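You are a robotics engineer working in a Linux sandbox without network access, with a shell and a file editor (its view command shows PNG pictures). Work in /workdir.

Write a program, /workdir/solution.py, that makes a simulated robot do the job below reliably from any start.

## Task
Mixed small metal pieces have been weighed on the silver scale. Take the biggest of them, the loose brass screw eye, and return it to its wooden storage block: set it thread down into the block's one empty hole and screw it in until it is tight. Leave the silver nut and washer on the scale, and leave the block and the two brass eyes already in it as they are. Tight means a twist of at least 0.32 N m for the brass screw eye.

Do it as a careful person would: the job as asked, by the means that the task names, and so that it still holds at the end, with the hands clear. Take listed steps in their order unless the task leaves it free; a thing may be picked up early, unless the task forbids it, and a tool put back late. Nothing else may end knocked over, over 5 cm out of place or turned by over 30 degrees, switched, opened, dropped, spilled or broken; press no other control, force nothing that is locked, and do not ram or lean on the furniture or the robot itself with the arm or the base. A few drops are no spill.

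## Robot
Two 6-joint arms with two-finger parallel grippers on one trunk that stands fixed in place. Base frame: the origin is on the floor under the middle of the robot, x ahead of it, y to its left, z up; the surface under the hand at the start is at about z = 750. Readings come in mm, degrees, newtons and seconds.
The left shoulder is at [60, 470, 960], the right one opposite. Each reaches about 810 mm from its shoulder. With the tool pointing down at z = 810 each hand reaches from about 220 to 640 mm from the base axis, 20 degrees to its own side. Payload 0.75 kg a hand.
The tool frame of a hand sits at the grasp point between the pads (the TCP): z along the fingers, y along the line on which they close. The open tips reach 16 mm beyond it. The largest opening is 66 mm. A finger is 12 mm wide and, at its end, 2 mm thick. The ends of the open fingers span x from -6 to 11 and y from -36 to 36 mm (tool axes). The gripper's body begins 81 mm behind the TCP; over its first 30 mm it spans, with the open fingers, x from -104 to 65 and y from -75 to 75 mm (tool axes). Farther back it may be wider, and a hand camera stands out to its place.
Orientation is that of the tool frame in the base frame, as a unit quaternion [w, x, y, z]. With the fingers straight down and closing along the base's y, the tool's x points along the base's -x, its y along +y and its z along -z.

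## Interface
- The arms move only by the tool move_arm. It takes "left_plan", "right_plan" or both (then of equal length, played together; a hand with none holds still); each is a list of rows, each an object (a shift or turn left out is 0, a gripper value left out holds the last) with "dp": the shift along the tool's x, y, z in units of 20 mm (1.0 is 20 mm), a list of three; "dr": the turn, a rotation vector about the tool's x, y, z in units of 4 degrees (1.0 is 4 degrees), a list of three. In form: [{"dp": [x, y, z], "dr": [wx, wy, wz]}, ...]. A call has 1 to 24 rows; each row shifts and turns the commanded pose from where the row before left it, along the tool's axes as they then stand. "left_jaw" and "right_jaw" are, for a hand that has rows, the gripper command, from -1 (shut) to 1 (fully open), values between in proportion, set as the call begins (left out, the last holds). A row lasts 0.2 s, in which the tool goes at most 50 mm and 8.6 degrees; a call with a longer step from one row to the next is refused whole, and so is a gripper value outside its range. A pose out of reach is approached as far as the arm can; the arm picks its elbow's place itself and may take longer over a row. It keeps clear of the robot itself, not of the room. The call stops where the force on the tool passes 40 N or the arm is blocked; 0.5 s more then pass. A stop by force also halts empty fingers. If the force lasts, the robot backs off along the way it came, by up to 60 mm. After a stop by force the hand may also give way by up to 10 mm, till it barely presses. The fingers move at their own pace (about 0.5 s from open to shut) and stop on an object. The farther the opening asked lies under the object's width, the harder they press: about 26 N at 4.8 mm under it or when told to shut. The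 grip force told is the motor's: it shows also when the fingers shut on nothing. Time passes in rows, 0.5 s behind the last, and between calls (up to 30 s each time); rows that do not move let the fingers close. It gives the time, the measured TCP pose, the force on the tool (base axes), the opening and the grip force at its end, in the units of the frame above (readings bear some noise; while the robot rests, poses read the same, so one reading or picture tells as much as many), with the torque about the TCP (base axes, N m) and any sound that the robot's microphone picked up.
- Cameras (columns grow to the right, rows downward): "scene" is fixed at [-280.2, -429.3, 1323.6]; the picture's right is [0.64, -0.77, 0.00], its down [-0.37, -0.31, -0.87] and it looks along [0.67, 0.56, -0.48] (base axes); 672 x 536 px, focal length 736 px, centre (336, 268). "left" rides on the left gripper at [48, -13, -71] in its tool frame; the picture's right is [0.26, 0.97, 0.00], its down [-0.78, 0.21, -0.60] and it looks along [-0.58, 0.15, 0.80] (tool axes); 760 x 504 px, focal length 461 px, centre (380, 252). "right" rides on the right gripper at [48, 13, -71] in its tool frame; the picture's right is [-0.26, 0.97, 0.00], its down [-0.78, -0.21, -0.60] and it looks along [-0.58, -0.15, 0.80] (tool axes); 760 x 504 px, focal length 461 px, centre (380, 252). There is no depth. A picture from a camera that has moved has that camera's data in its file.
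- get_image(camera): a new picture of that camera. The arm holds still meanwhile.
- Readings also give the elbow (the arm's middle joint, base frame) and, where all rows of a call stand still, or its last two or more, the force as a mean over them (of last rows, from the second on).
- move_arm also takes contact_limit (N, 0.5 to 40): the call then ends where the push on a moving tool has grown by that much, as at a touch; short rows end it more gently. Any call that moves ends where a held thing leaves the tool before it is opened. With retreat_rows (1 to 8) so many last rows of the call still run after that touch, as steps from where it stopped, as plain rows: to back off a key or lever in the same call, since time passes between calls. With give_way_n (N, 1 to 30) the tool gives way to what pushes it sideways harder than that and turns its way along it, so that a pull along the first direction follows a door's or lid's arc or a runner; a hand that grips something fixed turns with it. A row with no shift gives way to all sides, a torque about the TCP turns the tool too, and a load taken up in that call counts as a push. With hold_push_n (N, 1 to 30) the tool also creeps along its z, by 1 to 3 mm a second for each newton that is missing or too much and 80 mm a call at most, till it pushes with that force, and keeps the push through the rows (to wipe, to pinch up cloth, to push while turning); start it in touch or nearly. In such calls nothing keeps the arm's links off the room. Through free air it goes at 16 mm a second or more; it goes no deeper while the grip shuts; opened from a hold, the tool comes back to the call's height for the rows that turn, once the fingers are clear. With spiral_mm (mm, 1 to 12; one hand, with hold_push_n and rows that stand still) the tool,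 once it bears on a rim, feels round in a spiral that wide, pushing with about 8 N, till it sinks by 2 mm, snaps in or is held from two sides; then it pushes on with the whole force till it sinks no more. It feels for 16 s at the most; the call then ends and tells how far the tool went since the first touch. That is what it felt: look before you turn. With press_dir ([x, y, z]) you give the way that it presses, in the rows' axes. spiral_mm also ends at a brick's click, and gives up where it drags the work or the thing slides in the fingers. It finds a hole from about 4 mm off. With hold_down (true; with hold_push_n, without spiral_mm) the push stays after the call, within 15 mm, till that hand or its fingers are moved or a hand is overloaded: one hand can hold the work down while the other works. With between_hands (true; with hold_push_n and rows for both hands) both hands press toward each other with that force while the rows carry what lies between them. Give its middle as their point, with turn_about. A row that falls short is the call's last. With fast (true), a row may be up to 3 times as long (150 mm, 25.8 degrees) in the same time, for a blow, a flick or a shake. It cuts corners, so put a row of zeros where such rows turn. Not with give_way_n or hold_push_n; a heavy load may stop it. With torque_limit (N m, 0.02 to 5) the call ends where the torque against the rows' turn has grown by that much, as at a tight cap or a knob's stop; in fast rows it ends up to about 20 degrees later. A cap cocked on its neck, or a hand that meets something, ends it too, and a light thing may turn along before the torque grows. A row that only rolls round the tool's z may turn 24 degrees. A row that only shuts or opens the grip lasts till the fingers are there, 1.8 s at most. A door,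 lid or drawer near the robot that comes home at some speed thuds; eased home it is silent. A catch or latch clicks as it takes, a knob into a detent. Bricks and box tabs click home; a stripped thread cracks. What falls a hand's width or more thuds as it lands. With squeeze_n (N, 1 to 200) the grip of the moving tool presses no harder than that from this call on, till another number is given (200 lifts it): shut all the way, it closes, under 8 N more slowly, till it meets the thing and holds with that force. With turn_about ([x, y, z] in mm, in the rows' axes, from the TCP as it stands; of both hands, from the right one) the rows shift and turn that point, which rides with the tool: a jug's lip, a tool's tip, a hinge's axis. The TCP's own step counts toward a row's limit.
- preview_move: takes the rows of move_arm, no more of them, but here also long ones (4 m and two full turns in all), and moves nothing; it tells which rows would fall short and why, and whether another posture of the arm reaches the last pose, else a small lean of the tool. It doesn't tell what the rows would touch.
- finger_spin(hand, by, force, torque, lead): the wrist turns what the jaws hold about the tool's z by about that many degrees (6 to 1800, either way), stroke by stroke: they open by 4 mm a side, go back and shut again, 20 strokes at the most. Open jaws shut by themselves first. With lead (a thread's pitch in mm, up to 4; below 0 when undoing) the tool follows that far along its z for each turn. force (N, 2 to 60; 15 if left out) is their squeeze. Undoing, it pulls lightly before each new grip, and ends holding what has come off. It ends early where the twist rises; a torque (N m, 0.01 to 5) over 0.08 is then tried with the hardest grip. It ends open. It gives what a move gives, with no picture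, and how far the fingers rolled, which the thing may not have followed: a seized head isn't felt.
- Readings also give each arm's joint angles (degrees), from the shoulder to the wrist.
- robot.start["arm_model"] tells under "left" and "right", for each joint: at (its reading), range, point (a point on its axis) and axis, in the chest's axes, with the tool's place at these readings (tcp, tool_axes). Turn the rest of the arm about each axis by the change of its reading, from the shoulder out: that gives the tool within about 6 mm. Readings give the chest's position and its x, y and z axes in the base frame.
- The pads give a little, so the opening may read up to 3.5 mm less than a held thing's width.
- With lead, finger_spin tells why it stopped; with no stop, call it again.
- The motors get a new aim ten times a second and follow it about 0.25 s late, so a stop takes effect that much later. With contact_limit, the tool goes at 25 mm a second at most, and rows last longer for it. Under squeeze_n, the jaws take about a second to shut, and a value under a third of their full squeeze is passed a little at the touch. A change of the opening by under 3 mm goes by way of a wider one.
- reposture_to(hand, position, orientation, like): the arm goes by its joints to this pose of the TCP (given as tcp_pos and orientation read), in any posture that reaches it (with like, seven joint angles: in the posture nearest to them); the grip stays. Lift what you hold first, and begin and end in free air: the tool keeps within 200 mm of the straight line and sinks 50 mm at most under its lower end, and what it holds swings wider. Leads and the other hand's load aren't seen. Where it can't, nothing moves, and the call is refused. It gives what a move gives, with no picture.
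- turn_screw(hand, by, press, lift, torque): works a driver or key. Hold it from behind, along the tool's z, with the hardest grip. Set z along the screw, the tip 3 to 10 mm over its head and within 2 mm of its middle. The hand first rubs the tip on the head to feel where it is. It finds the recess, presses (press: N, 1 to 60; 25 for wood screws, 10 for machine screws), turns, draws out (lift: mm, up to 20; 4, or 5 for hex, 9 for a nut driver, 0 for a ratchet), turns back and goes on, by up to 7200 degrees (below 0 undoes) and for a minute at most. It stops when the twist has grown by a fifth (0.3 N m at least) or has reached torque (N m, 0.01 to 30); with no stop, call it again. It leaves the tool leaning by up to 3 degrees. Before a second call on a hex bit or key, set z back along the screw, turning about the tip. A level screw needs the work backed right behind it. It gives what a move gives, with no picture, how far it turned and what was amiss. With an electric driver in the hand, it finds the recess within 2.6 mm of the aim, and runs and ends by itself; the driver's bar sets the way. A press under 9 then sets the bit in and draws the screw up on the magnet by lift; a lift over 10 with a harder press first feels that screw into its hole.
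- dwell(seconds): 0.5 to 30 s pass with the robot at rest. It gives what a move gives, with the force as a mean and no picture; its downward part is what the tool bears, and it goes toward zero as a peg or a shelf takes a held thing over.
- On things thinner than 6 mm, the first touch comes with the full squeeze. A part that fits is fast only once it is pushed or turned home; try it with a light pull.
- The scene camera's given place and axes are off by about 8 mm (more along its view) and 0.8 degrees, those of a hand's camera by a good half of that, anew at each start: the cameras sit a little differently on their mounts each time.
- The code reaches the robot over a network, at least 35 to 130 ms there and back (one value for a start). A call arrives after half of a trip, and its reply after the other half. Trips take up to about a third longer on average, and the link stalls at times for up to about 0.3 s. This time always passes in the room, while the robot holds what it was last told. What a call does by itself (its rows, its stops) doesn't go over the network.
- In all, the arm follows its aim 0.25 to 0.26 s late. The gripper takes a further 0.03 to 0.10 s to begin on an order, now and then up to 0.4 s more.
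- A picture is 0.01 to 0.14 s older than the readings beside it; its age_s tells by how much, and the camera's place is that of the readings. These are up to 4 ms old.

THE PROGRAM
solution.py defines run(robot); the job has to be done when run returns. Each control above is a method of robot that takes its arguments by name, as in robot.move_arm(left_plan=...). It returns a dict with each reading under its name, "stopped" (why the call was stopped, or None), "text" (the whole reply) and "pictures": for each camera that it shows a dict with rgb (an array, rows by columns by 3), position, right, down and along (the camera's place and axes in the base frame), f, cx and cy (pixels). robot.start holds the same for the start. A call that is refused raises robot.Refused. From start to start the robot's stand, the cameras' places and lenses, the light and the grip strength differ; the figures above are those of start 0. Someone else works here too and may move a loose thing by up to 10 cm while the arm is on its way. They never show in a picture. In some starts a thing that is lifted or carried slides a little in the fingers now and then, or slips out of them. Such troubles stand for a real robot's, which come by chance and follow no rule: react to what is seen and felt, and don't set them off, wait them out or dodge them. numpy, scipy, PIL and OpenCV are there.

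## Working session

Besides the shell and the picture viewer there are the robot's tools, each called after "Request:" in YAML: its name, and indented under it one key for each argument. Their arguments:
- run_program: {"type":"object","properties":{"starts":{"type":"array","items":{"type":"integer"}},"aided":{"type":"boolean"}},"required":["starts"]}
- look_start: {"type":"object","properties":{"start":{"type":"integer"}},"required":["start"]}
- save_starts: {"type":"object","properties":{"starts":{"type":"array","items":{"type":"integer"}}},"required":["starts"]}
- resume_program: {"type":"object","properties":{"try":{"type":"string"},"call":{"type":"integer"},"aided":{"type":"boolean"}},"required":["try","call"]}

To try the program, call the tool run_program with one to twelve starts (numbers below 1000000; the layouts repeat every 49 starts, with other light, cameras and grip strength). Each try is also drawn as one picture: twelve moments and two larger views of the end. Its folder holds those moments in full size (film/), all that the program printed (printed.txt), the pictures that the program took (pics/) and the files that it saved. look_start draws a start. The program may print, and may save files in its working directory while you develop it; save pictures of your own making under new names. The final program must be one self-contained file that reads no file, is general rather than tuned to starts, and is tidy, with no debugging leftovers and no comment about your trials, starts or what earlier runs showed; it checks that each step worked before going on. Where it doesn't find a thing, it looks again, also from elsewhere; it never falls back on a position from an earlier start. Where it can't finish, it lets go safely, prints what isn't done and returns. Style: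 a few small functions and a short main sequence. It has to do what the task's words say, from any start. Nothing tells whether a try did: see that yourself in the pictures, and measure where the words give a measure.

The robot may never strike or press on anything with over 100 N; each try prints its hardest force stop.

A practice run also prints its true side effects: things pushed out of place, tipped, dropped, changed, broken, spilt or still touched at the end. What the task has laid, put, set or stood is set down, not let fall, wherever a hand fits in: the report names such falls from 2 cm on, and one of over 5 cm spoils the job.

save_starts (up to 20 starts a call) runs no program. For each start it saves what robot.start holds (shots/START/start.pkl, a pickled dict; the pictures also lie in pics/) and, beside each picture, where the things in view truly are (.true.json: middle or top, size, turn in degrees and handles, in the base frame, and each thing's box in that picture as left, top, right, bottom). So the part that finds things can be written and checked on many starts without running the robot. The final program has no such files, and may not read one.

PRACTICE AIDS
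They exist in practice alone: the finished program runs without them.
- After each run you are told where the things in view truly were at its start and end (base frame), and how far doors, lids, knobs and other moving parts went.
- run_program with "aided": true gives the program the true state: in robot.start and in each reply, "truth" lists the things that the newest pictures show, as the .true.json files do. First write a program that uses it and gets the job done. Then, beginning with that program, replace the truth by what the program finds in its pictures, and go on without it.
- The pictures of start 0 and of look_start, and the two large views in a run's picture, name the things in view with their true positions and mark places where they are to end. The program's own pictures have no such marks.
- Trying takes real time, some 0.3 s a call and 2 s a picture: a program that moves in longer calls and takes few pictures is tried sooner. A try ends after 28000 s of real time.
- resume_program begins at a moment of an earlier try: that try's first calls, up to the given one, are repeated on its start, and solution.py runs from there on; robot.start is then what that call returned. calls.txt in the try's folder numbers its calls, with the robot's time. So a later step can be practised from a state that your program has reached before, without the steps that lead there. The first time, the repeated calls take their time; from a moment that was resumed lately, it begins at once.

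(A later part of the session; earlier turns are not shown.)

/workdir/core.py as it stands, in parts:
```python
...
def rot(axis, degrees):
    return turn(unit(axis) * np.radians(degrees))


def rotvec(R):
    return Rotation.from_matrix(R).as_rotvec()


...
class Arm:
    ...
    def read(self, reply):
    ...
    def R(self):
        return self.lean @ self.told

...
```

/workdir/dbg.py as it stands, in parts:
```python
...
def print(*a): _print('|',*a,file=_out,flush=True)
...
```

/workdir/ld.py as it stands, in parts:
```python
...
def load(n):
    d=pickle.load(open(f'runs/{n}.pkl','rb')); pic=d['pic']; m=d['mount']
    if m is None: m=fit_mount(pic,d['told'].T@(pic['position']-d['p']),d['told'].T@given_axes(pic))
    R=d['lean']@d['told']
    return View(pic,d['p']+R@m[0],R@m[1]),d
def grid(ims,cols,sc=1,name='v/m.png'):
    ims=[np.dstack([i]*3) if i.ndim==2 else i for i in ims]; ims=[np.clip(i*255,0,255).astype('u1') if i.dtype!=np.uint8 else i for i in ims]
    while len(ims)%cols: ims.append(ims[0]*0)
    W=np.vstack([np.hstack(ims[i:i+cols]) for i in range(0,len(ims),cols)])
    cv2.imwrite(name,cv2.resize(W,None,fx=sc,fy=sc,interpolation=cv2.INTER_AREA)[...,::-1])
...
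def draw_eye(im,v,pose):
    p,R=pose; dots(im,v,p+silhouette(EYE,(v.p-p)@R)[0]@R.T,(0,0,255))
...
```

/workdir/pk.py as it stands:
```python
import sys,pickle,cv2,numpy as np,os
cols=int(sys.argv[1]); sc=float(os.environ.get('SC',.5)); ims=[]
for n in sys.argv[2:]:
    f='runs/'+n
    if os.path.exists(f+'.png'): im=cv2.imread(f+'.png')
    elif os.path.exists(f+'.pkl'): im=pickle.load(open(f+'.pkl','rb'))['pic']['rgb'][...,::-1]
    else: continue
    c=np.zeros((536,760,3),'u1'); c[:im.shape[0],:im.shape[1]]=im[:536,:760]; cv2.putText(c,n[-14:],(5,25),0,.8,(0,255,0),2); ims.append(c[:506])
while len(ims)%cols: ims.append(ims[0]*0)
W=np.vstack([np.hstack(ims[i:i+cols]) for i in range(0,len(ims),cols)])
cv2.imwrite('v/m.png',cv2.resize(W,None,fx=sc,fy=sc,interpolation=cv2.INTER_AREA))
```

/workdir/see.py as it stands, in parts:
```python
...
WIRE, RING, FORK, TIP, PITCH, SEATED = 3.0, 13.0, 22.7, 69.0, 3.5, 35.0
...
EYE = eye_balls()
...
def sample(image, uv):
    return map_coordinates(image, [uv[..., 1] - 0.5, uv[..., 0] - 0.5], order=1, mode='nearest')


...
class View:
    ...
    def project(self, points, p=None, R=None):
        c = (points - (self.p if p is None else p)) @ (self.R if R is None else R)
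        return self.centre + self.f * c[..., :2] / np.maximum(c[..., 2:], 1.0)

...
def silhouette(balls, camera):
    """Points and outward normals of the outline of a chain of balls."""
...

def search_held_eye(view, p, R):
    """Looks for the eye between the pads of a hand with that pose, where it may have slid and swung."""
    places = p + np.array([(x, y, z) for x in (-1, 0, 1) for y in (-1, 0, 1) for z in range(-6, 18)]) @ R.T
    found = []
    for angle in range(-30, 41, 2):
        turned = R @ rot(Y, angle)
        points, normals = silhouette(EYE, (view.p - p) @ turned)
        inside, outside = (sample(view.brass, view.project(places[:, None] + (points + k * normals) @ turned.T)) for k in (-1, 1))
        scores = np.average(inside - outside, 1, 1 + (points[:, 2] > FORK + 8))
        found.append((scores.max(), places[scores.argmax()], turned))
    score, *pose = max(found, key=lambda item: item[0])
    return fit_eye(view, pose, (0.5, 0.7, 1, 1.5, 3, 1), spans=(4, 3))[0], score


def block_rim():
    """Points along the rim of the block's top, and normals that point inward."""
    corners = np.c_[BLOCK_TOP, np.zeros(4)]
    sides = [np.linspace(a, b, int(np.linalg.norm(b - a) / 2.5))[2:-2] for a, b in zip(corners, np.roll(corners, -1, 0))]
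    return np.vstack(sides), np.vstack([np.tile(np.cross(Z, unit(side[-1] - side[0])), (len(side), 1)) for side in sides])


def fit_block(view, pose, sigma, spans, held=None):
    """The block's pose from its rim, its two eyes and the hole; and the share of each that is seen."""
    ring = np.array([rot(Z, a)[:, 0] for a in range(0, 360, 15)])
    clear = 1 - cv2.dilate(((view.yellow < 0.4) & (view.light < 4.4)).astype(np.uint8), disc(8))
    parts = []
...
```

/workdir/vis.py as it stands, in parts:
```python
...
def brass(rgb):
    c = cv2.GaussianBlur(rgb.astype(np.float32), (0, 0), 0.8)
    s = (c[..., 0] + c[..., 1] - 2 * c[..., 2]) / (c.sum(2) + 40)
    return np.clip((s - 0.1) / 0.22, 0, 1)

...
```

```bash
cd /workdir; cat > lg.py <<'E'
import sys,re,glob
d=sorted(glob.glob('runs/'+sys.argv[1]+'*'))[-1] if len(sys.argv)>1 else sorted(glob.glob('runs/*'))[-1]
for l in open(d+'/dbg.txt'):
    l=l.rstrip()
    l=re.sub(r"\('brass', \[\d+, -?\d+, 80[45]\], -?[\d.]+, 0\),? ?",'',l) if len(sys.argv)<3 else l
    l=l.replace("'test ', ",'B').replace("'brass', ",'E'); l=re.sub(r' +',' ',l).replace('[ ','[').replace(' ]',']')
    print(l)
E
python3 lg.py
```

```text
v1 r [366.7 -121.1 1028.7] w 66.3 m 0.14 [(B[310, -180, 772], -90.0, 0), (E[330, 141, 771], -95.0, 90),]
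 search_block ([[306.25 -112.25 795.] z[0. 0. 1.] x[-0. -1. 0.]], 0.96)
v2 r [270.7 -143.8 937.] w 66.3 m 0.14 [(B[310, -180, 772], -90.0, 0), (E[330, 141, 771], -95.0, 90)]
 search_block ([[306. -116.5 795.] z[0. 0. 1.] x[-0.03 -1. 0.]], 0.83)
 fit_block ([[306.22 -116.63 793.66] z[0.01 -0.02 1.] x[-0.03 -1. -0.02]], (150, 223, 24))
v3 l [363.7 136. 1029.4] w 65.8 m 0.21 [(B[310, -180, 772], -90.0, 0), (E[330, 141, 771], -95.0, 90)]
 search_eye ([[328.8 112.39 763.99] z[0. 1. -0.01] x[-1. 0. 0.]], 0.94)
v4 l [329.6 92.2 868.4] w 65.8 m 0.21 [(B[310, -180, 772], -90.0, 0), (E[330, 141, 771], -95.0, 90),]
 search_eye ([[328.85 114.97 767.1] z[-0. 1. 0.03] x[-1. -0. -0.01]], 0.99)
v5 l [329.3 106.6 827.] w 65.8 m 0.21 [(B[310, -180, 772], -90.0, 0), (E[330, 141, 771], -95.0, 90),]
 search_eye ([[329.19 115.26 769.21] z[-0. 1. 0.01] x[-1. -0. -0.03]], 0.97)
v6 l [328.7 124.2 803.9] w 65.8 m 0.21 [(B[310, -180, 772], -90.0, 0), (E[330, 141, 771], -95.0, 90),]
 search_eye ([[329.44 115.11 770.24] z[-0.01 1. 0.] x[-1. -0.01 -0.02]], 0.96)
 l T [329.2 152.6 781.3] err [-0.54 1.29 3.03] [-0.1 -0.1 -0.1] F [-1.4 0.9 10.8] tz 0.01 w 19.6 q6 140
 l T [328.7 153.9 785.1] err [-2. 1.6 -0.3] [0.1 0.2 -0.2] F [9.5 -13. -6.8] tz -0.01 w 19.6 q6 140
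 shut l 5.1 [326.5 156. 785.1] [7.2 -7.9 -1.]
v7 r [330.6 98.3 886.8] w 66.3 m 0.14 [(B[310, -180, 772], -90.0, 0), (E[329, 134, 833], -91.0, 44),]
 search_eye ([[332.56 115.93 850.46] z[0.08 0.7 -0.71] x[1. -0.09 0.02]], 0.98)
v8 r [330.5 98.1 867.3] w 66.3 m 0.14 [(B[310, -180, 772], -90.0, 0), (E[329, 134, 833], -91.0, 44),]
 search_eye ([[333.25 115.71 850.79] z[0.08 0.7 -0.71] x[1. -0.08 0.02]], 0.99)
 shut r 5.5 [333.5 115. 849.9] [1.9 1.3 0.4]
v9 r [272.1 -150.3 934.5] w 5.5 m 0.14 [(B[310, -180, 772], -90.0, 0), (E[274, -151, 913], -91.0, 2),]
 search_block ([[307.09 -116.6 793.5] z[0. 0. 1.] x[-0.03 -1. 0.]], 0.96)
 fit_block ([[306.72 -116.48 793.55] z[0.01 -0.02 1.] x[-0.03 -1. -0.02]], (137, 220, 24))
=== TRY 3 0
v10 r [311.1 -119.1 896.] w 5.4 m 0.14 [(B[310, -180, 772], -90.0, 0), (E[312, -119, 874], -91.0, 3),]
 search_held_eye ([[310.18 -117.75 885.42] z[0.03 -0. -1.] x[-1. -0. -0.03]], 0.64)
 fit_block ([[308.07 -119.15 793.6] z[0. 0. 1.] x[-0.03 -1. 0.]], (91, 287, 24))
v11 r [313.7 -120. 886.9] w 5.2 m 0.14 [(B[310, -180, 772], -90.0, 0), (E[314, -121, 864], -89.0, 4),]
 search_held_eye ([[312.99 -119.12 891.55] z[-0.09 0.01 -1.] x[-1. 0. 0.09]], 0.67)
 fit_block ([[308.01 -118.71 793.86] z[0. 0. 1.] x[-0.03 -1. 0.]], (85, 269, 24))
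v12 r [314.3 -119.1 871.6] w 5.2 m 0.14 [(B[310, -180, 772], -90.0, 0), (E[317, -120, 848], -89.0, 1),]
 search_held_eye ([[313.23 -118.22 876.02] z[0. 0. -1.] x[-1. 0. -0.]], 0.68)
 fit_block ([[308.09 -119.17 793.68] z[0. 0. 1.] x[-0.03 -1. 0.]], (62, 182, 24))
 r T [310. -117.6 855.4] err [-1.52 1.84 4.56] [0.2 -0.2 0.2] F [-4.4 -1.9 10.2] tz -0.02 w 5.2 q6 56
v13 r [308.5 -115.8 860.] w 5.2 m 0.14 [(B[310, -180, 772], -90.0, 0), (E[311, -116, 837], -88.0, 1),]
 r T [307. -117.5 854.4] err [4.06 1.63 5.53] [0.5 -0.5 -0.1] F [-9.2 -13.1 7.] tz 0.02 w 5.3 q6 145
v14 r [311.1 -115.9 859.9] w 5.3 m 0.14 [(B[310, -180, 772], -90.0, 0), (E[312, -117, 837], -177.0, 2),]
 r T [307. -117.5 858.2] err [3.36 2.13 2.15] [0.5 -0.4 -0.1] F [2.1 0.8 -7.] tz 0.08 w 5.3 q6 145
v15 r [310.4 -115.4 860.4] w 5.3 m 0.14 [(B[310, -180, 772], -90.0, 0), (E[312, -116, 837], -177.0, 2),]
 fit_block ([[308.55 -115.89 794.86] z[0.01 0. 1.] x[-0.03 -1. 0.]], (59, 21, 1))
 r T [313. -117.6 864.2] err [1.66 2.65 2.48] [0.4 -0.3 -0.1] F [-7.1 -7.6 -2.6] tz -0.03 w 5.3 q6 145
v16 r [314.7 -114.9 866.7] w 5.3 m 0.14 [(B[310, -180, 772], -90.0, 0), (E[316, -116, 844], -177.0, 2),]
 fit_block ([[308.02 -118.49 794.25] z[0. -0. 1.] x[-0.03 -1. -0.]], (55, 24, 15))
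RESULT 3 0 False [-2.8 -4.73 7.]
v17 r [315.7 -113.6 889.1] w 5.3 m 0.14 [(B[310, -180, 772], -90.0, 0), (E[317, -115, 866], -177.0, 2),]
=== TRY 2.3 0
v18 r [312.9 -118.7 896.2] w 5.3 m 0.14 [(B[310, -180, 772], -90.0, 0), (E[314, -119, 873], -87.0, 3),]
 search_held_eye ([[313.02 -120.26 896.41] z[-0.04 0.01 -1.] x[-1. 0. 0.04]], 0.83)
 fit_block ([[307.64 -118.92 793.46] z[0. -0. 1.] x[-0.03 -1. -0.]], (81, 277, 24))
v19 r [310.8 -117.4 874.5] w 5.2 m 0.14 [(B[310, -180, 772], -90.0, 0), (E[313, -118, 852], -87.0, 2),]
 search_held_eye ([[310.89 -118.04 873.19] z[0.01 -0.02 -1.] x[-1. 0.01 -0.01]], 0.87)
 fit_block ([[308.22 -119.19 793.58] z[0. -0. 1.] x[-0.03 -1. -0.]], (69, 196, 24))
 r T [308.4 -115.3 861.1] err [0.16 -0.2 0.63] [0. -0. -0.1] F [1. 1.8 5.7] tz -0.04 w 5.2 q6 56
v20 r [308.6 -115.5 861.7] w 5.2 m 0.14 [(B[310, -180, 772], -90.0, 0), (E[311, -116, 839], -87.0, 2),]
 r T [308.1 -115.5 860.] err [0.47 -0.6 -0.22] [-0.1 -0.1 0.4] F [-4.4 -5.7 2.6] tz 0.07 w 5.1 q6 146
v21 r [308.6 -116.1 859.8] w 5.1 m 0.14 [(B[311, -179, 772], -90.0, 0), (E[311, -119, 838], -176.0, 0),]
 r T [308.1 -115.5 863.9] err [-0.03 -1.6 -2.9] [-0.3 0.3 0.2] F [1.2 0.9 -11.2] tz -0.01 w 5.1 q6 146
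v22 r [308.1 -117.1 861.] w 5.1 m 0.14 [(B[310, -180, 773], -90.0, 0), (E[310, -120, 839], -176.0, 0),]
 fit_block ([[308.36 -118.8 795.55] z[0.01 -0.01 1.] x[-0.03 -1. -0.01]], (58, 14, 5))
 r T [314.1 -115.5 870.] err [-1.13 -2.12 -4.63] [-0.4 0.4 0.2] F [-4.7 -6.3 -7.5] tz 0.0 w 5.1 q6 145
v23 r [313. -117.6 865.4] w 5.1 m 0.14 [(B[313, -178, 776], -92.0, 2), (E[315, -121, 843], -177.0, 2), (E[313, -179, 807], -92.0, 2), (E[312, -239, 805], -92.0, 2)]
 fit_block ([[313.17 -118.24 799.27] z[0. -0.03 1.] x[-0.06 -1. -0.03]], (51, 25, 9))
RESULT 2.3 0 True [1.18 0. 0.62]
 r T [308.1 -115.5 863.9] err [0.87 0.3 0.1] [-0.2 0.2 0.2] F [5.7 7.3 -0.5] tz 0.0 w 5.1 q6 146
 r T [308.1 -115.5 867.9] err [0.07 -1.3 -1.3] [-0.3 0. 0.1] F [-9. -11.7 -0.3] tz -0.03 w 5.1 q6 -37
v24 r [307.9 -117.3 891.1] w 5.1 m 0.14 [(B[311, -177, 772], -90.0, 0), (E[309, -117, 867], 3.0, 6),]
=== TRY 1.6 0
v25 r [312.8 -119.8 893.4] w 5.1 m 0.14 [(B[311, -177, 772], -90.0, 0), (E[315, -120, 869], -87.0, 6),]
 search_held_eye ([[314.28 -119.48 897.11] z[-0.11 -0.01 -0.99] x[-0.99 0.01 0.11]], 0.71)
 fit_block ([[309.25 -115.59 793.67] z[-0. -0. 1.] x[-0.03 -1. -0.]], (91, 285, 24))
v26 r [312.7 -116.8 871.1] w 5.1 m 0.14 [(B[311, -177, 772], -90.0, 0), (E[318, -117, 847], -87.0, 1),]
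 search_held_eye ([[312.56 -116.61 873.71] z[0.03 0. -1.] x[-1. 0. -0.03]], 0.72)
 fit_block ([[309.29 -116.51 793.55] z[0. -0. 1.] x[-0.03 -1. -0.]], (53, 168, 24))
 r T [308.7 -115.6 857.2] err [-3.02 -0.13 4.54] [-0. 0. 0.1] F [-7.9 -5.6 13.5] tz -0.02 w 5.1 q6 60
v27 r [305.7 -115.7 861.7] w 5.1 m 0.14 [(B[310, -176, 772], -91.0, 0), (E[311, -116, 838], -88.0, 0),]
 r T [307.3 -115.2 856.] err [1.28 3.86 4.26] [1.2 -0.9 0.6] F [-6.1 -7.7 3.9] tz 0.1 w 5.1 q6 148
v28 r [308.6 -111.3 860.3] w 5.1 m 0.14 [(B[311, -175, 772], -91.0, 0), (E[312, -115, 837], -174.0, 0),]
 r T [307.3 -115.2 859.9] err [-0.02 1.46 0.99] [0.4 -0.3 0.3] F [-1.6 -4.5 -8.8] tz 0.04 w 5.1 q6 148
v29 r [307.3 -113.7 860.9] w 5.1 m 0.14 [(B[309, -177, 773], -90.0, 0), (E[310, -117, 838], -174.0, 0),]
 fit_block ([[308.01 -114.5 794.36] z[0.01 0. 1.] x[-0.03 -1. 0.]], (57, 12, 0))
 r T [313.3 -115.2 866.1] err [-0.91 0.85 1.02] [0.3 -0.1 0.2] F [-7.5 -9.6 -4.2] tz 0.0 w 5.1 q6 147
v30 r [312.4 -114.3 867.1] w 5.1 m 0.14 [(B[313, -175, 776], -92.0, 2), (E[315, -117, 843], -176.0, 2), (E[313, -176, 808], -92.0, 2), (E[311, -236, 806], -92.0, 2)]
 fit_block ([[312.82 -114.87 800.15] z[-0. -0.02 1.] x[-0.06 -1. -0.02]], (46, 8, 6))
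RESULT 1.6 0 True [0.36 -0.02 0.38]
 r T [307.3 -115.2 859.9] err [-0.12 2.56 1.89] [0.6 -0.3 0.5] F [3.8 6.4 1.7] tz 0.07 w 5.1 q6 148
 r T [307.3 -115.2 863.9] err [0.58 -0.44 -0.11] [-0.1 -0.1 0.1] F [-7.1 -10.8 -1.] tz 0.0 w 5.1 q6 -38
v31 r [306.9 -115.1 888.2] w 5.1 m 0.14 [(B[310, -173, 772], -90.0, 0), (E[309, -113, 864], 2.0, 3),]
=== TRY 1 0
v32 r [312.8 -115.7 895.3] w 5.1 m 0.14 [(B[310, -173, 772], -90.0, 0), (E[314, -116, 870], -88.0, 11),]
 search_held_eye ([[311.85 -114.43 899.48] z[-0.14 -0. -0.99] x[-0.99 -0.01 0.14]], 0.74)
 fit_block ([[307.82 -112.3 793.59] z[0. 0. 1.] x[-0.03 -1. 0.]], (78, 282, 24))
v33 r [312.9 -113.8 871.] w 5.1 m 0.14 [(B[310, -173, 772], -90.0, 0), (E[318, -114, 846], -89.0, 3),]
 search_held_eye ([[311.13 -112.5 874.9] z[0. -0. -1.] x[-1. 0.01 -0.]], 0.73)
 fit_block ([[307.82 -113.09 793.13] z[0. -0. 1.] x[-0.03 -1. -0.]], (51, 167, 24))
 r T [310.6 -113.4 855.5] err [-1.71 1.62 6.73] [0.1 -0.1 0.4] F [-6.7 -4.8 14.] tz -0.03 w 5.1 q6 62
v34 r [308.9 -111.8 862.2] w 5.1 m 0.14 [(B[313, -172, 772], -90.0, 0), (E[314, -112, 838], -87.0, 2),]
 r T [306.4 -113.6 854.4] err [3.17 3.32 6.25] [1. -0.9 0.7] F [-5.8 -7.3 5.2] tz 0.1 w 5.1 q6 148
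v35 r [309.6 -110.3 860.6] w 5.1 m 0.14 [(B[312, -174, 772], -90.0, 0), (E[312, -114, 837], -174.0, 0),]
 r T [306.4 -113.6 858.2] err [0.37 1.52 2.97] [0.6 -0. 0.2] F [-2. -1.8 -8.1] tz 0.03 w 5.1 q6 148
v36 r [306.8 -112.1 861.2] w 5.1 m 0.14 [(B[310, -176, 773], -89.0, 0), (E[309, -116, 838], -176.0, 0),]
 fit_block ([[306.77 -113.4 794.31] z[0. 0. 1.] x[-0.02 -1. 0.]], (61, 0, 0))
 r T [312.4 -113.6 864.3] err [0.17 0.73 3.04] [0.4 0.1 0.2] F [-8.4 -13.2 -4.6] tz 0.0 w 5.1 q6 147
v37 r [312.6 -112.9 867.3] w 5.1 m 0.14 [(B[314, -174, 776], -91.0, 2), (E[315, -116, 844], -178.0, 2), (E[314, -175, 808], -91.0, 2), (E[312, -235, 806], -91.0, 2)]
 fit_block ([[312.48 -106.24 798.34] z[0. -0. 1.] x[-0.04 -1. -0.]], (53, 3, 0))
RESULT 1 0 False [8.36 0.11 0.97]
v38 r [311.2 -113.8 886.3] w 5.1 m 0.14 [(B[312, -165, 788], -91.0, 9), (E[313, -116, 862], -179.0, 9), (E[312, -170, 819], -91.0, 9), (E[311, -229, 810], -91.0, 9)]
=== TRY 0 22
v39 r [312. -112.8 893.6] w 5.1 m 0.14 [(B[318, -164, 796], -65.0, 16), (E[311, -114, 868], -93.0, 16), (E[327, -166, 826], -65.0, 16), (E[352, -219, 816], -65.0, 16)]
 search_held_eye ([[311.1 -111.87 899.06] z[-0.13 -0.01 -0.99] x[-0.99 0. 0.13]], 0.55)
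 fit_block ([[303.78 -112.56 795.46] z[-0. 0. 1.] x[0.06 -1. 0.]], (13, 0, 11))
| the block is not where it was seen
```

```bash
cd /workdir; cat > a9.py <<'E'
exec(open('ld.py').read())
ims=[];ims2=[]
for n in (10,11,12,18,19,25,26,32,33):
    v,d=load(f'024_start5/v{n}'); G=d['lean']@d['told']
    ps,sc=search_held_eye(v,d['p'],G)
    print(n,round(sc,2),G.T@(ps[0]-d['p']),np.degrees(rotvec(G.T@ps[1])))
    im=v.rgb.copy(); draw_eye(im,v,ps); ims.append(im[50:410,300:470]); ims2.append(v.brass[50:410,300:470])
grid(ims+ims2,9,1.05)
E
python3 a9.py; SC=.5 python3 pk.py 4 024_start5/v13 024_start5/v14 024_start5/v16 024_start5/v20 024_start5/v22 024_start5/v23 024_start5/v36 024_start5/v37; mv v/m.png v/m2.png; python3 a9.py >/dev/null
```

```text
10 0.64 [ 0.87  1.35 10.58] [ 0.09 -2.2  -0.21]
11 0.67 [ 0.91  0.89 -4.62] [-0.45  2.55  0.06]
12 0.68 [ 0.87  0.86 -4.47] [-0.39  2.56  0.06]
18 0.83 [-0.12 -1.56 -0.22] [-0.25  2.36  0.15]
19 0.87 [-0.04 -0.63  1.32] [0.71 1.78 0.82]
25 0.71 [-1.49  0.32 -3.71] [0.34 6.41 0.74]
26 0.72 [-0.15  0.2  -2.61] [0.06 4.71 0.25]
32 0.74 [ 0.95  1.26 -4.18] [0.02 8.24 0.11]
33 0.73 [ 1.21  1.3  -4.1 ] [0.21 7.87 0.29]
```

View /workdir/v/m.png

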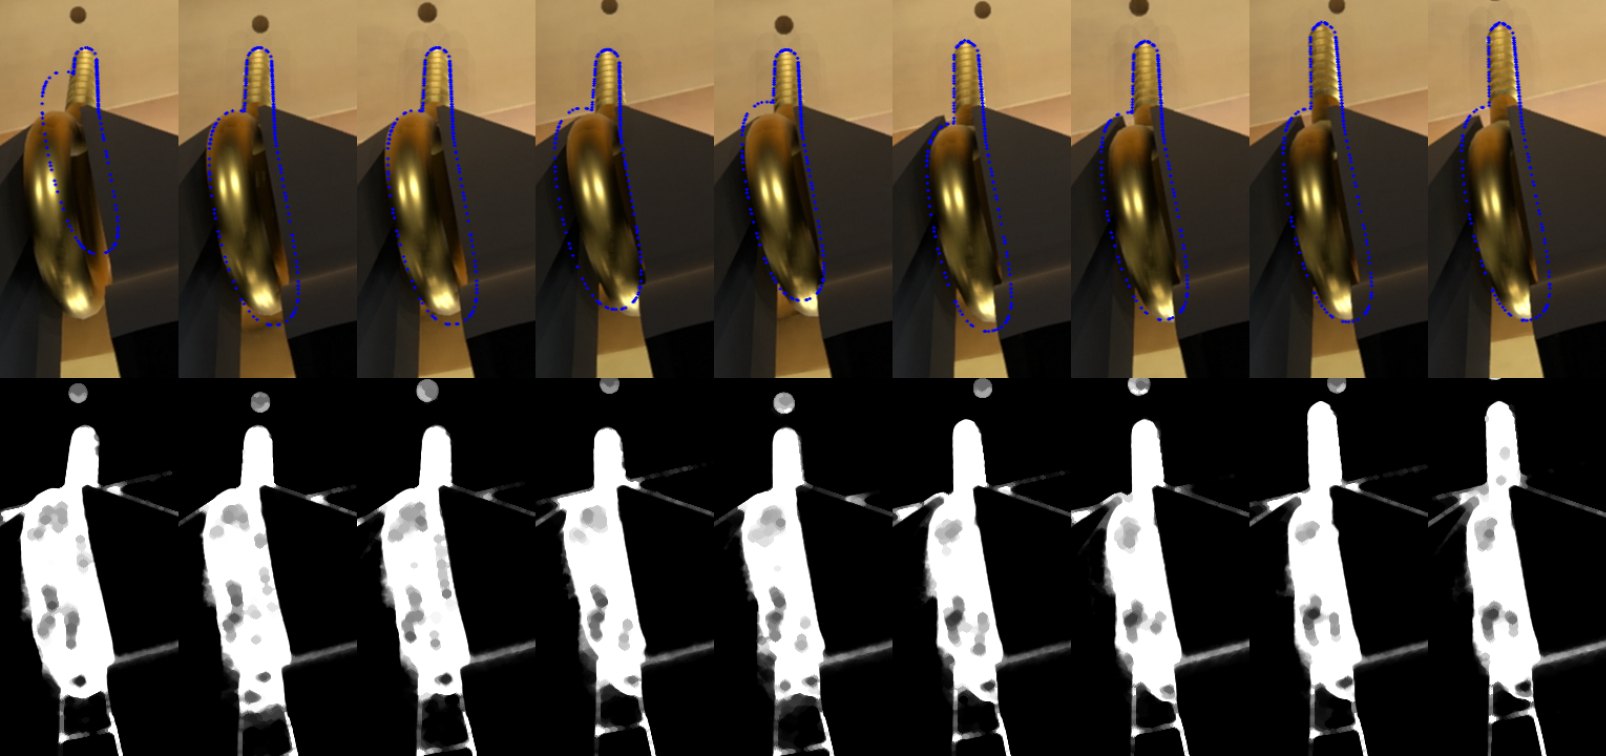

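View /workdir/v/m2.png

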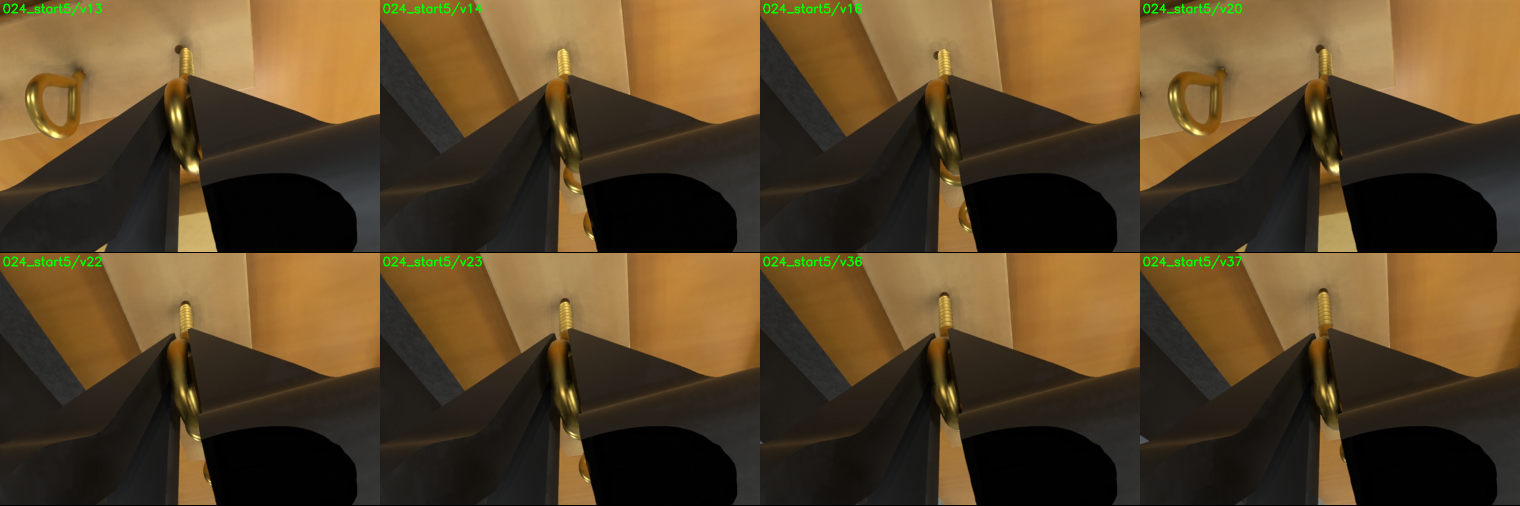

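```bash
cd /workdir; cat > a9.py <<'E'
exec(open('ld.py').read())
def held(view,p,R,mode):
    places = p + np.array([(x, y, z) for x in (-1, 0, 1) for y in (-.6, 0, .6) for z in range(-8, 18)]) @ R.T
    found = []
    side=np.sign((view.p-p)@R[:,1])
    F={0:view.brass,1:np.clip(view.yellow/1.0,0,1.3),2:.5*view.brass+.5*np.clip(view.yellow/1.0,0,1.3)}[mode]
    for angle in range(-30, 41, 2):
        turned = R @ rot(Y, angle)
        points, normals = silhouette(EYE, (view.p - p) @ turned)
        shank=points[:,2]>FORK+8
        keep=shank|(normals[:,1]*side<.6)
        points,normals,shank=points[keep],normals[keep],shank[keep]
        def fall(F,sel,k): 
            i,o=(sample(F, view.project(places[:, None] + (points[sel] + s*k * normals[sel]) @ turned.T)) for s in (-1, 1))
            return (i-o).mean(1)
        scores=fall(F,~shank,.6)+fall(view.brass,shank,.8)+fall(view.brass,points[:,2]>58,.8)*.5
        found.append((scores.max(), places[scores.argmax()], turned,angle))
    score, *pose,angle = max(found, key=lambda item: item[0])
    return pose,score,angle
ims=[]
cases=[f'024_start5/v{n}' for n in (10,11,12,18,19,25,26,32,33)]+[f'022_start{s}/r{n}' for s in (1,2,4) for n in (8,9,10,11,12,13)]
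for c in cases:
    v,d=load(c); G=d['lean']@d['told']; out=c[4:]
    for mode in (0,1,2):
        ps,sc,a=held(v,d['p'],G,mode); out+=f'   | {sc:.2f} {np.round(G.T@(ps[0]-d["p"]),1)+0} {a}'
    e=[t for t in d['truth'] if 'brass' in t['name'] and t['centre'][2]>820][0]
    print(out,'  true z',round(d['p'][2]-e['centre'][2]-26.5*np.cos(np.radians(e['tilt'])),1),e['tilt'])
    im=v.rgb.copy(); draw_eye(im,v,ps); ims.append(im[30:410,300:470])
grid(ims[::3]+ims[1::3],9,1.05)
E
python3 a9.py
```

```text
start5/v10   | 1.20 [-1.   0.6 17. ] -2   | 1.21 [-1.   0.6 17. ] -2   | 1.20 [-1.   0.6 17. ] -2   true z -4.5 3
start5/v11   | 1.74 [ 1.   0.6 -4. ] 2   | 1.66 [ 1.   0.6 -4. ] 2   | 1.70 [ 1.   0.6 -4. ] 2   true z -3.5 4
start5/v12   | 1.83 [ 1.   0.6 -4. ] 2   | 1.70 [ 1.   0.6 -4. ] 2   | 1.77 [ 1.   0.6 -4. ] 2   true z -2.9 1
start5/v18   | 1.72 [-1.  -0.6 -1. ] 4   | 1.56 [-1.  -0.6 -3. ] 4   | 1.60 [-1.  -0.6 -2. ] 4   true z -3.3 3
start5/v19   | 1.78 [-1.  -0.6 -1. ] 4   | 1.65 [-1.  -0.6 -3. ] 4   | 1.70 [-1.  -0.6 -3. ] 4   true z -4.0 2
start5/v25   | 2.01 [-1.   0.6 -3. ] 6   | 1.67 [-1.   0.6 -5. ] 6   | 1.81 [-1.   0.6 -4. ] 6   true z -2.0 6
start5/v26   | 1.99 [-1.   0.6 -3. ] 6   | 1.63 [-1.   0.6 -5. ] 6   | 1.77 [-1.   0.6 -4. ] 6   true z -2.4 1
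start5/v32   | 1.96 [-1.   0.6 -2. ] 10   | 1.63 [0.  0.6 1. ] 8   | 1.74 [-1.   0.6 -2. ] 10   true z -0.7 11
start5/v33   | 1.91 [-1.   0.6 -3. ] 10   | 1.59 [0.  0.6 1. ] 8   | 1.71 [-1.   0.6 -3. ] 10   true z -1.5 3
start1/r8   | 1.60 [1. 0. 2.] 2   | 1.64 [ 1.  0. -4.] 4   | 1.61 [ 1.  0. -4.] 4   true z -5.0 3
start1/r9   | 1.64 [ 1.  0. -5.] 4   | 1.64 [ 1.  0. -4.] 4   | 1.61 [ 1.  0. -5.] 4   true z -5.7 3
start1/r10   | 1.44 [ 1.  -0.6 -3. ] 4   | 1.47 [ 1.  0. -3.] 4   | 1.39 [ 1.  0. -3.] 4   true z -5.0 2
start1/r11   | 1.43 [ 1.  -0.6 -3. ] 4   | 1.53 [ 1.  0. -3.] 4   | 1.48 [ 1.  0. -3.] 4   true z -5.2 3
start1/r12   | 1.45 [1. 0. 2.] 4   | 1.56 [1. 0. 1.] 4   | 1.50 [1. 0. 1.] 4   true z -5.6 2
start1/r13   | 1.53 [ 1.  -0.6 -1. ] 0   | 1.59 [ 1.   0.6 -2. ] 6   | 1.52 [ 1.   0.6 -2. ] 6   true z -5.0 2
start2/r8   | 2.08 [1.  0.6 0. ] 8   | 1.86 [ 1.   0.6 -1. ] 8   | 1.95 [1.  0.6 0. ] 8   true z -0.2 13
start2/r9   | 1.97 [1.  0.6 0. ] 8   | 1.81 [0.  0.6 0. ] 10   | 1.88 [1.  0.6 0. ] 8   true z 0.5 12
start2/r10   | 2.03 [1.  0.6 2. ] 12   | 1.84 [1.  0.6 1. ] 12   | 1.92 [1.  0.6 1. ] 12   true z 2.4 15
start2/r11   | 1.93 [1.  0.6 2. ] 12   | 1.75 [1.  0.6 1. ] 12   | 1.83 [1.  0.6 1. ] 12   true z 2.9 15
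start2/r12   | 1.94 [0. 0. 7.] 16   | 1.77 [1.  0.6 2. ] 16   | 1.76 [0. 0. 7.] 16   true z 6.0 14
start2/r13   | 1.45 [ 1.   0.6 -8. ] 20   | 1.44 [ 1.  -0.6  5. ] 18   | 1.44 [ 1.  -0.6  5. ] 18   true z 7.3 12
start4/r8   | 1.97 [ 0.  0. -4.] 2   | 1.89 [ 1.   0.6 -7. ] 2   | 1.90 [ 1.   0.6 -7. ] 2   true z -2.1 1
start4/r9   | 1.97 [-1.  0. -3.] 2   | 1.87 [ 0.   0.6 -5. ] 2   | 1.89 [-1.  0. -3.] 2   true z -3.6 2
start4/r10   | 1.89 [ 1.   0.6 -5. ] 2   | 1.66 [-1.  0. -4.] 4   | 1.71 [ 0.  0. -2.] 2   true z -2.9 1
start4/r11   | 1.92 [-1.  0. -3.] 2   | 1.87 [ 0.   0.6 -5. ] 2   | 1.87 [ 0.   0.6 -5. ] 2   true z -2.8 1
start4/r12   | 1.96 [ 0.  0. -3.] 2   | 1.85 [ 1.   0.6 -7. ] 2   | 1.87 [-1.  0. -3.] 2   true z -3.7 2
start4/r13   | 2.11 [-1.  0. -1.] 2   | 2.01 [-1.  0. -2.] 2   | 2.06 [-1.  0. -2.] 2   true z -3.3 4
```

View /workdir/v/m.png

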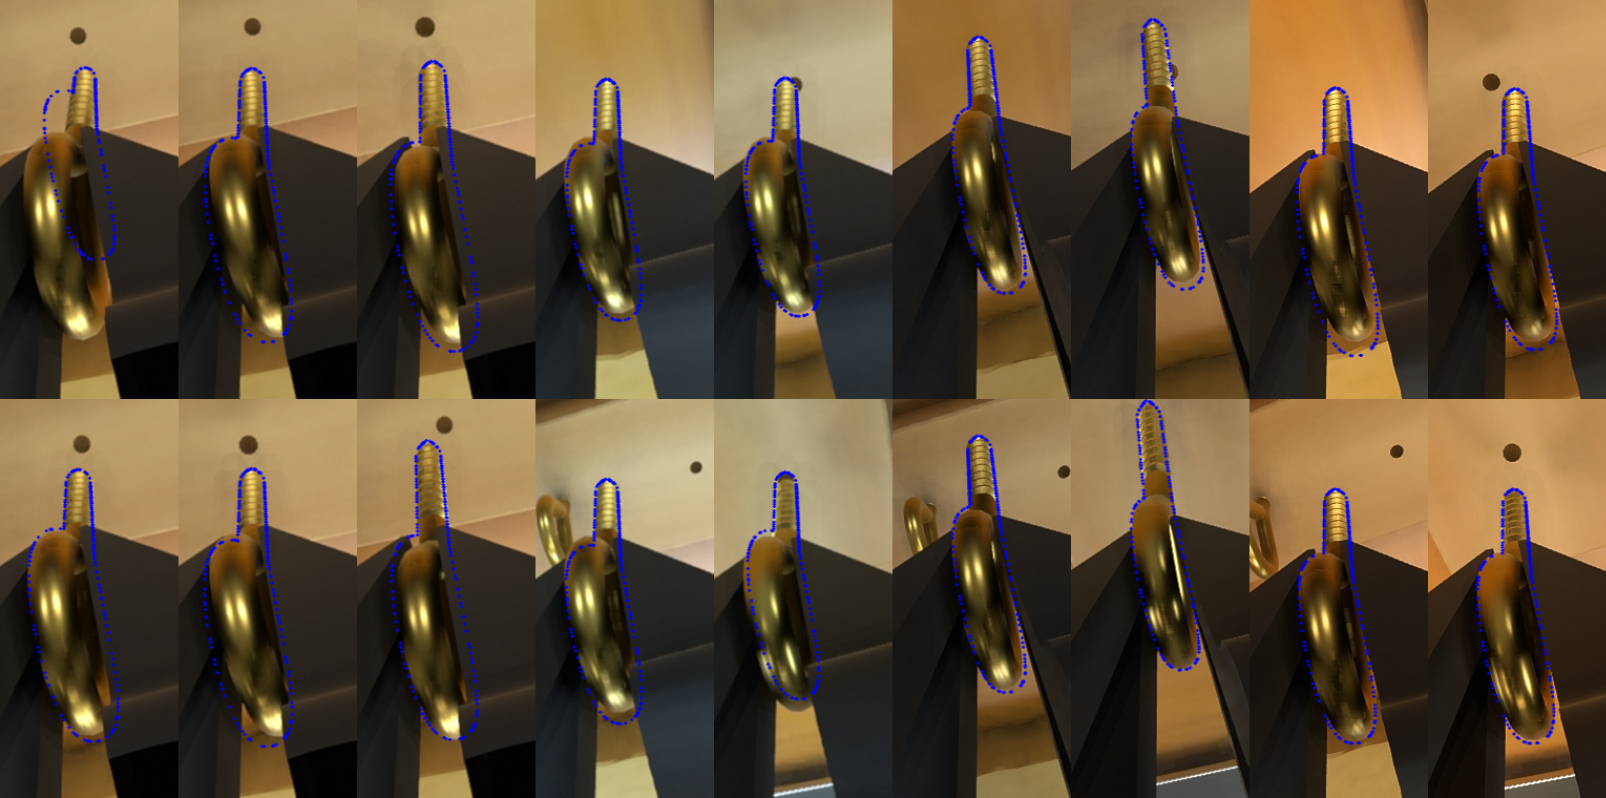

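```bash
cd /workdir; python3 - <<'E'
s=open('see.py').read()
a=s.index("def search_held_eye("); b=s.index("def block_rim(")
s=s[:a]+'''def search_held_eye(view, p, R):
    """Looks for the eye between the pads of a hand with that pose, where it may have slid and swung:
    first for the ring, then for the shank. Gives its pose and the weaker of the two scores."""
    def fall(feature, points, normals):
        inside, outside = (sample(feature, view.project(points + k * normals)) for k in (-0.7, 0.7))
        return (inside - outside).mean(-1)

    camera = (view.p - p) @ R
    points, normals = silhouette(EYE, camera)
    ring = (points[:, 2] < 12) & (normals[:, 1] * np.sign(camera[1]) < 0.6)
    places = p + np.mgrid[-1:1.1, -1.5:1.6:0.5, -8:18].reshape(3, -1).T @ R.T
    rings = fall(view.brass + np.clip(view.yellow, 0, 1.3), places[:, None] + points[ring] @ R.T, normals[ring] @ R.T) / 2
    p, found = places[rings.argmax()], []
    for angle in np.arange(-25, 40, 0.7):
        points, normals = silhouette(EYE[EYE[:, 2] > 45], (view.p - p) @ R @ rot(Y, angle))
        end = normals[:, 2] > 0.15
        for askew in np.arange(-5, 5.1, 0.4):
            turned = R @ rot(X, askew) @ rot(Y, angle)
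            parts = [fall(view.brass, p + points[part] @ turned.T, normals[part] @ turned.T) for part in (end, points[:, 2] > 48)]
            found.append((np.mean(parts), turned))
    shank, R = max(found, key=lambda item: item[0])
    return (p, R), min(rings.max(), shank)


'''+s[b:]
open('see.py','w').write(s)
E
cat > a9.py <<'E'
exec(open('ld.py').read())
ims=[]
cases=[f'024_start5/v{n}' for n in (10,11,12,18,19,25,26,32,33)]+[f'022_start{s}/r{n}' for s in (1,2,4) for n in (8,9,10,11,12,13)]
for c in cases:
    v,d=load(c); G=d['lean']@d['told']; t=time.time()
    ps,sc=search_held_eye(v,d['p'],G)
    e=[t for t in d['truth'] if 'brass' in t['name'] and t['centre'][2]>820][0]
    print(c[4:],f'{sc:.2f}',np.round(G.T@(ps[0]-d["p"]),1)+0,np.degrees(rotvec(G.T@ps[1])),'  true z',round(d['p'][2]-e['centre'][2]-26.5*np.cos(np.radians(e['tilt'])),1),e['tilt'],round(time.time()-t,1))
    im=v.rgb.copy(); draw_eye(im,v,ps); ims.append(im[30:410,300:470])
grid(ims[::3]+ims[1::3],9,1.05)
E
python3 a9.py
```

```text
start5/v10 0.64 [ 0. -1. -3.] [ -4.92 -24.98   1.09]   true z -4.5 3 0.8
start5/v11 0.66 [ 1.   0.5 -5. ] [ -4.92 -24.98   1.09]   true z -3.5 4 0.8
start5/v12 0.60 [ 1.   0.5 -6. ] [ -4.92 -24.98   1.09]   true z -2.9 1 0.8
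start5/v18 0.61 [ 0.   0.5 -3. ] [ -4.92 -24.98   1.09]   true z -3.3 3 0.8
start5/v19 0.58 [-1.  0. -2.] [ -4.92 -24.98   1.09]   true z -4.0 2 0.8
start5/v25 0.54 [-1.  1. -6.] [0.6  6.5  0.03]   true z -2.0 6 0.8
start5/v26 0.53 [ 0.   1.5 -8. ] [1.   5.8  0.05]   true z -2.4 1 0.8
start5/v32 0.53 [-1.   1.5 -8. ] [ 0.2  11.4   0.02]   true z -0.7 11 0.8
start5/v33 0.53 [-1.   1.5 -7. ] [ 0.6  10.7   0.06]   true z -1.5 3 0.8
start1/r8 0.59 [ 1. -1. -2.] [ -4.92 -24.98   1.09]   true z -5.0 3 0.8
start1/r9 0.49 [ 1.  -0.5 -5. ] [-1.    4.4  -0.04]   true z -5.7 3 0.8
start1/r10 0.65 [ 1.  -0.5 -2. ] [ -4.92 -24.98   1.09]   true z -5.0 2 0.8
start1/r11 0.68 [ 1.  -0.5 -2. ] [ -4.92 -24.98   1.09]   true z -5.2 3 0.9
start1/r12 0.57 [ 1. -1. -2.] [ -4.92 -24.98   1.09]   true z -5.6 2 0.9
start1/r13 0.77 [ 1.  -0.5 -2. ] [ -4.92 -24.98   1.09]   true z -5.0 2 1.1
start2/r8 0.64 [0. 0. 2.] [ -4.92 -24.98   1.09]   true z -0.2 13 1.0
start2/r9 0.67 [-1.  -0.5  3. ] [ -4.92 -24.98   1.09]   true z 0.5 12 0.9
start2/r10 0.66 [0. 0. 3.] [ -4.92 -24.98   1.09]   true z 2.4 15 0.9
start2/r11 0.65 [-1.  -0.5  5. ] [ -4.92 -24.98   1.09]   true z 2.9 15 0.9
start2/r12 0.55 [-1.  -0.5  8. ] [ -4.92 -24.98   1.09]   true z 6.0 14 1.0
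start2/r13 0.62 [ 1. -1. 15.] [ -4.92 -24.98   1.09]   true z 7.3 12 0.8
start4/r8 0.66 [ 1.   0.5 -6. ] [ -4.92 -24.98   1.09]   true z -2.1 1 0.8
start4/r9 0.69 [ 0.   0.5 -5. ] [0.2 2.3 0. ]   true z -3.6 2 0.9
start4/r10 0.63 [-1.  0. -3.] [0.6  3.7  0.02]   true z -2.9 1 1.3
start4/r11 0.67 [ 0.   0.5 -5. ] [0.2 2.3 0. ]   true z -2.8 1 1.0
start4/r12 0.58 [ 0.  0. -4.] [ -4.92 -24.98   1.09]   true z -3.7 2 0.8
start4/r13 0.73 [-1.  0. -2.] [ -4.92 -24.98   1.09]   true z -3.3 4 0.9<string>:193: RuntimeWarning: Mean of empty slice.
numpy/_core/_methods.py:144: RuntimeWarning: invalid value encountered in divide
  ret = ret.dtype.type(ret / rcount)
```

View /workdir/v/m.png

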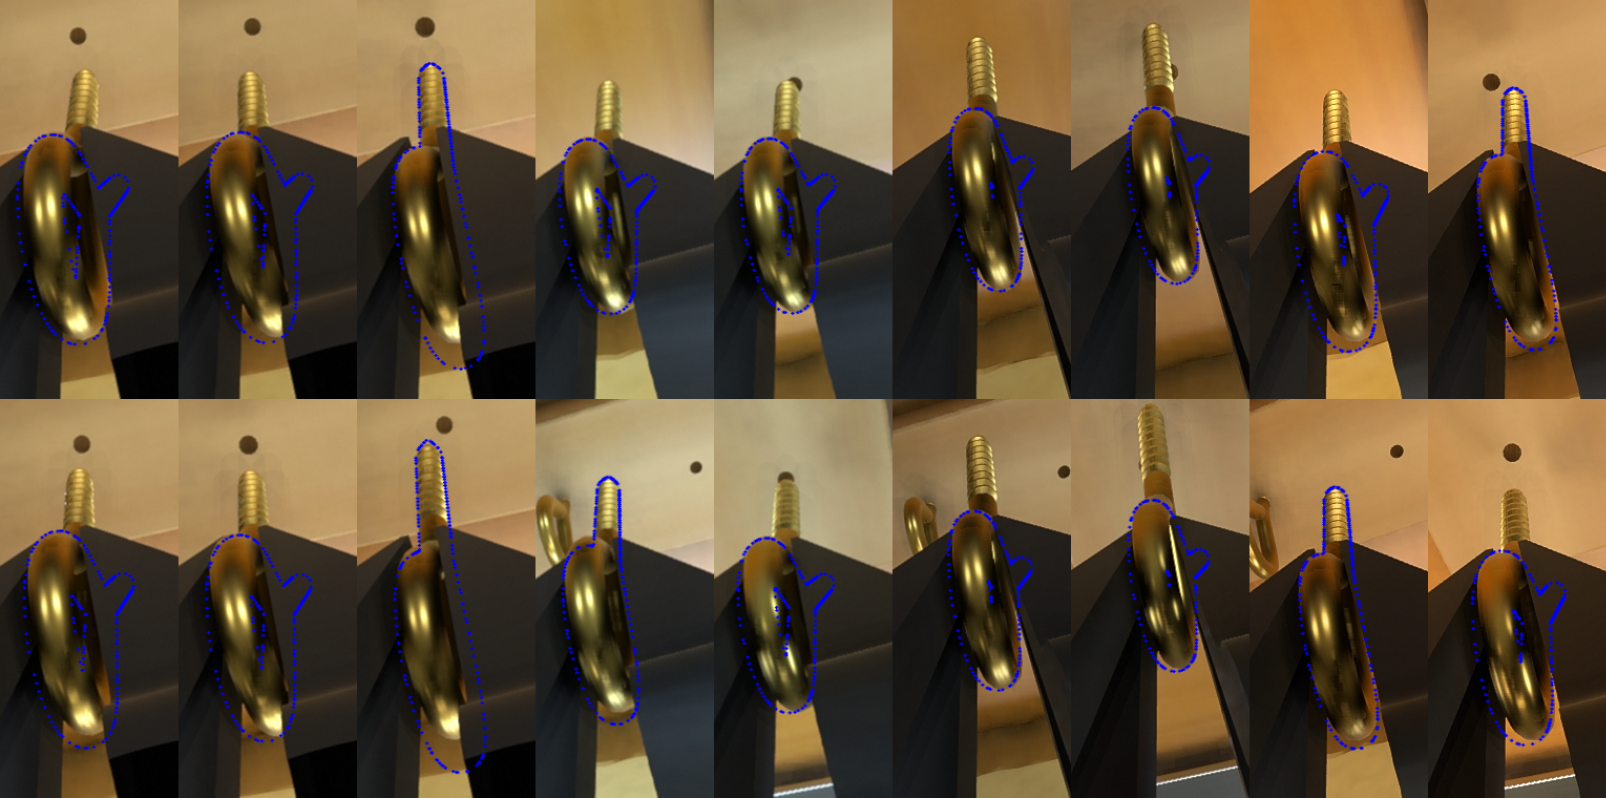

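```bash
cd /workdir; python3 - <<'E'
s=open('see.py').read()
s=s.replace("for angle in np.arange(-25, 40, 0.7):","for angle in np.arange(-9, 42, 0.7):")
s=s.replace("end = normals[:, 2] > 0.15","end = (normals[:, 0] > 0.6) & (points[:, 2] > 54)")
s=s.replace("np.mgrid[-1:1.1, -1.5:1.6:0.5, -8:18]","np.mgrid[-2:2.1, -1:1.1:0.5, -7:16]")
open('see.py','w').write(s)
E
python3 a9.py
```

```text
start5/v10 0.64 [ 0. -1. -3.] [-3.    2.9  -0.08]   true z -4.5 3 0.8
start5/v11 0.66 [ 1.   0.5 -5. ] [-0.6   2.9  -0.02]   true z -3.5 4 0.8
start5/v12 0.61 [ 2.  1. -7.] [-0.2  2.2 -0. ]   true z -2.9 1 0.7
start5/v18 0.61 [ 0.   0.5 -3. ] [1.4  2.9  0.04]   true z -3.3 3 0.6
start5/v19 0.58 [-1.  0. -2.] [1.   3.6  0.03]   true z -4.0 2 0.6
start5/v25 0.55 [-2.   0.5 -4. ] [0.2  7.1  0.01]   true z -2.0 6 0.6
start5/v26 0.53 [-2.   0.5 -3. ] [0.6  6.4  0.03]   true z -2.4 1 0.6
start5/v32 0.53 [-2.  1. -4.] [ 0.2  11.3   0.02]   true z -0.7 11 0.6
start5/v33 0.54 [-2.  1. -5.] [ 0.2  11.3   0.02]   true z -1.5 3 0.6
start1/r8 0.62 [ 2.  -0.5 -4. ] [-1.    2.9  -0.03]   true z -5.0 3 0.6
start1/r9 0.50 [ 2.  0. -5.] [-0.6   2.9  -0.02]   true z -5.7 3 0.6
start1/r10 0.65 [ 1.  -0.5 -2. ] [-0.6   2.9  -0.02]   true z -5.0 2 0.6
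start1/r11 0.70 [ 2.  0. -4.] [-0.2   2.9  -0.01]   true z -5.2 3 0.6
start1/r12 0.58 [ 2.  -0.5 -3. ] [-1.4   4.3  -0.05]   true z -5.6 2 0.6
start1/r13 0.77 [ 1.  -0.5 -2. ] [-1.4   5.7  -0.07]   true z -5.0 2 0.6
start2/r8 0.64 [0. 0. 2.] [-0.2   8.5  -0.01]   true z -0.2 13 0.6
start2/r9 0.67 [-1.  -0.5  3. ] [-0.6   9.9  -0.05]   true z 0.5 12 0.6
start2/r10 0.66 [-2.  -0.5  6. ] [-0.6  13.4  -0.07]   true z 2.4 15 0.6
start2/r11 0.66 [-2.  -0.5  6. ] [-0.6  13.4  -0.07]   true z 2.9 15 0.6
start2/r12 0.55 [-1.  -0.5  8. ] [-0.6  16.2  -0.08]   true z 6.0 14 0.7
start2/r13 0.63 [ 2.  -0.5 12. ] [ 0.99 15.5   0.14]   true z 7.3 12 0.6
start4/r8 0.66 [ 1.   0.5 -6. ] [0.2 1.5 0. ]   true z -2.1 1 0.7
start4/r9 0.69 [ 0.   0.5 -5. ] [0.2 2.2 0. ]   true z -3.6 2 0.7
start4/r10 0.63 [-1.  0. -3.] [0.6  3.6  0.02]   true z -2.9 1 0.8
start4/r11 0.67 [ 0.   0.5 -5. ] [0.2 2.2 0. ]   true z -2.8 1 0.7
start4/r12 0.59 [-2.  -0.5 -1. ] [-0.6   2.9  -0.02]   true z -3.7 2 0.6
start4/r13 0.76 [-2.  -0.5 -1. ] [-0.2  2.2 -0. ]   true z -3.3 4 0.7
```

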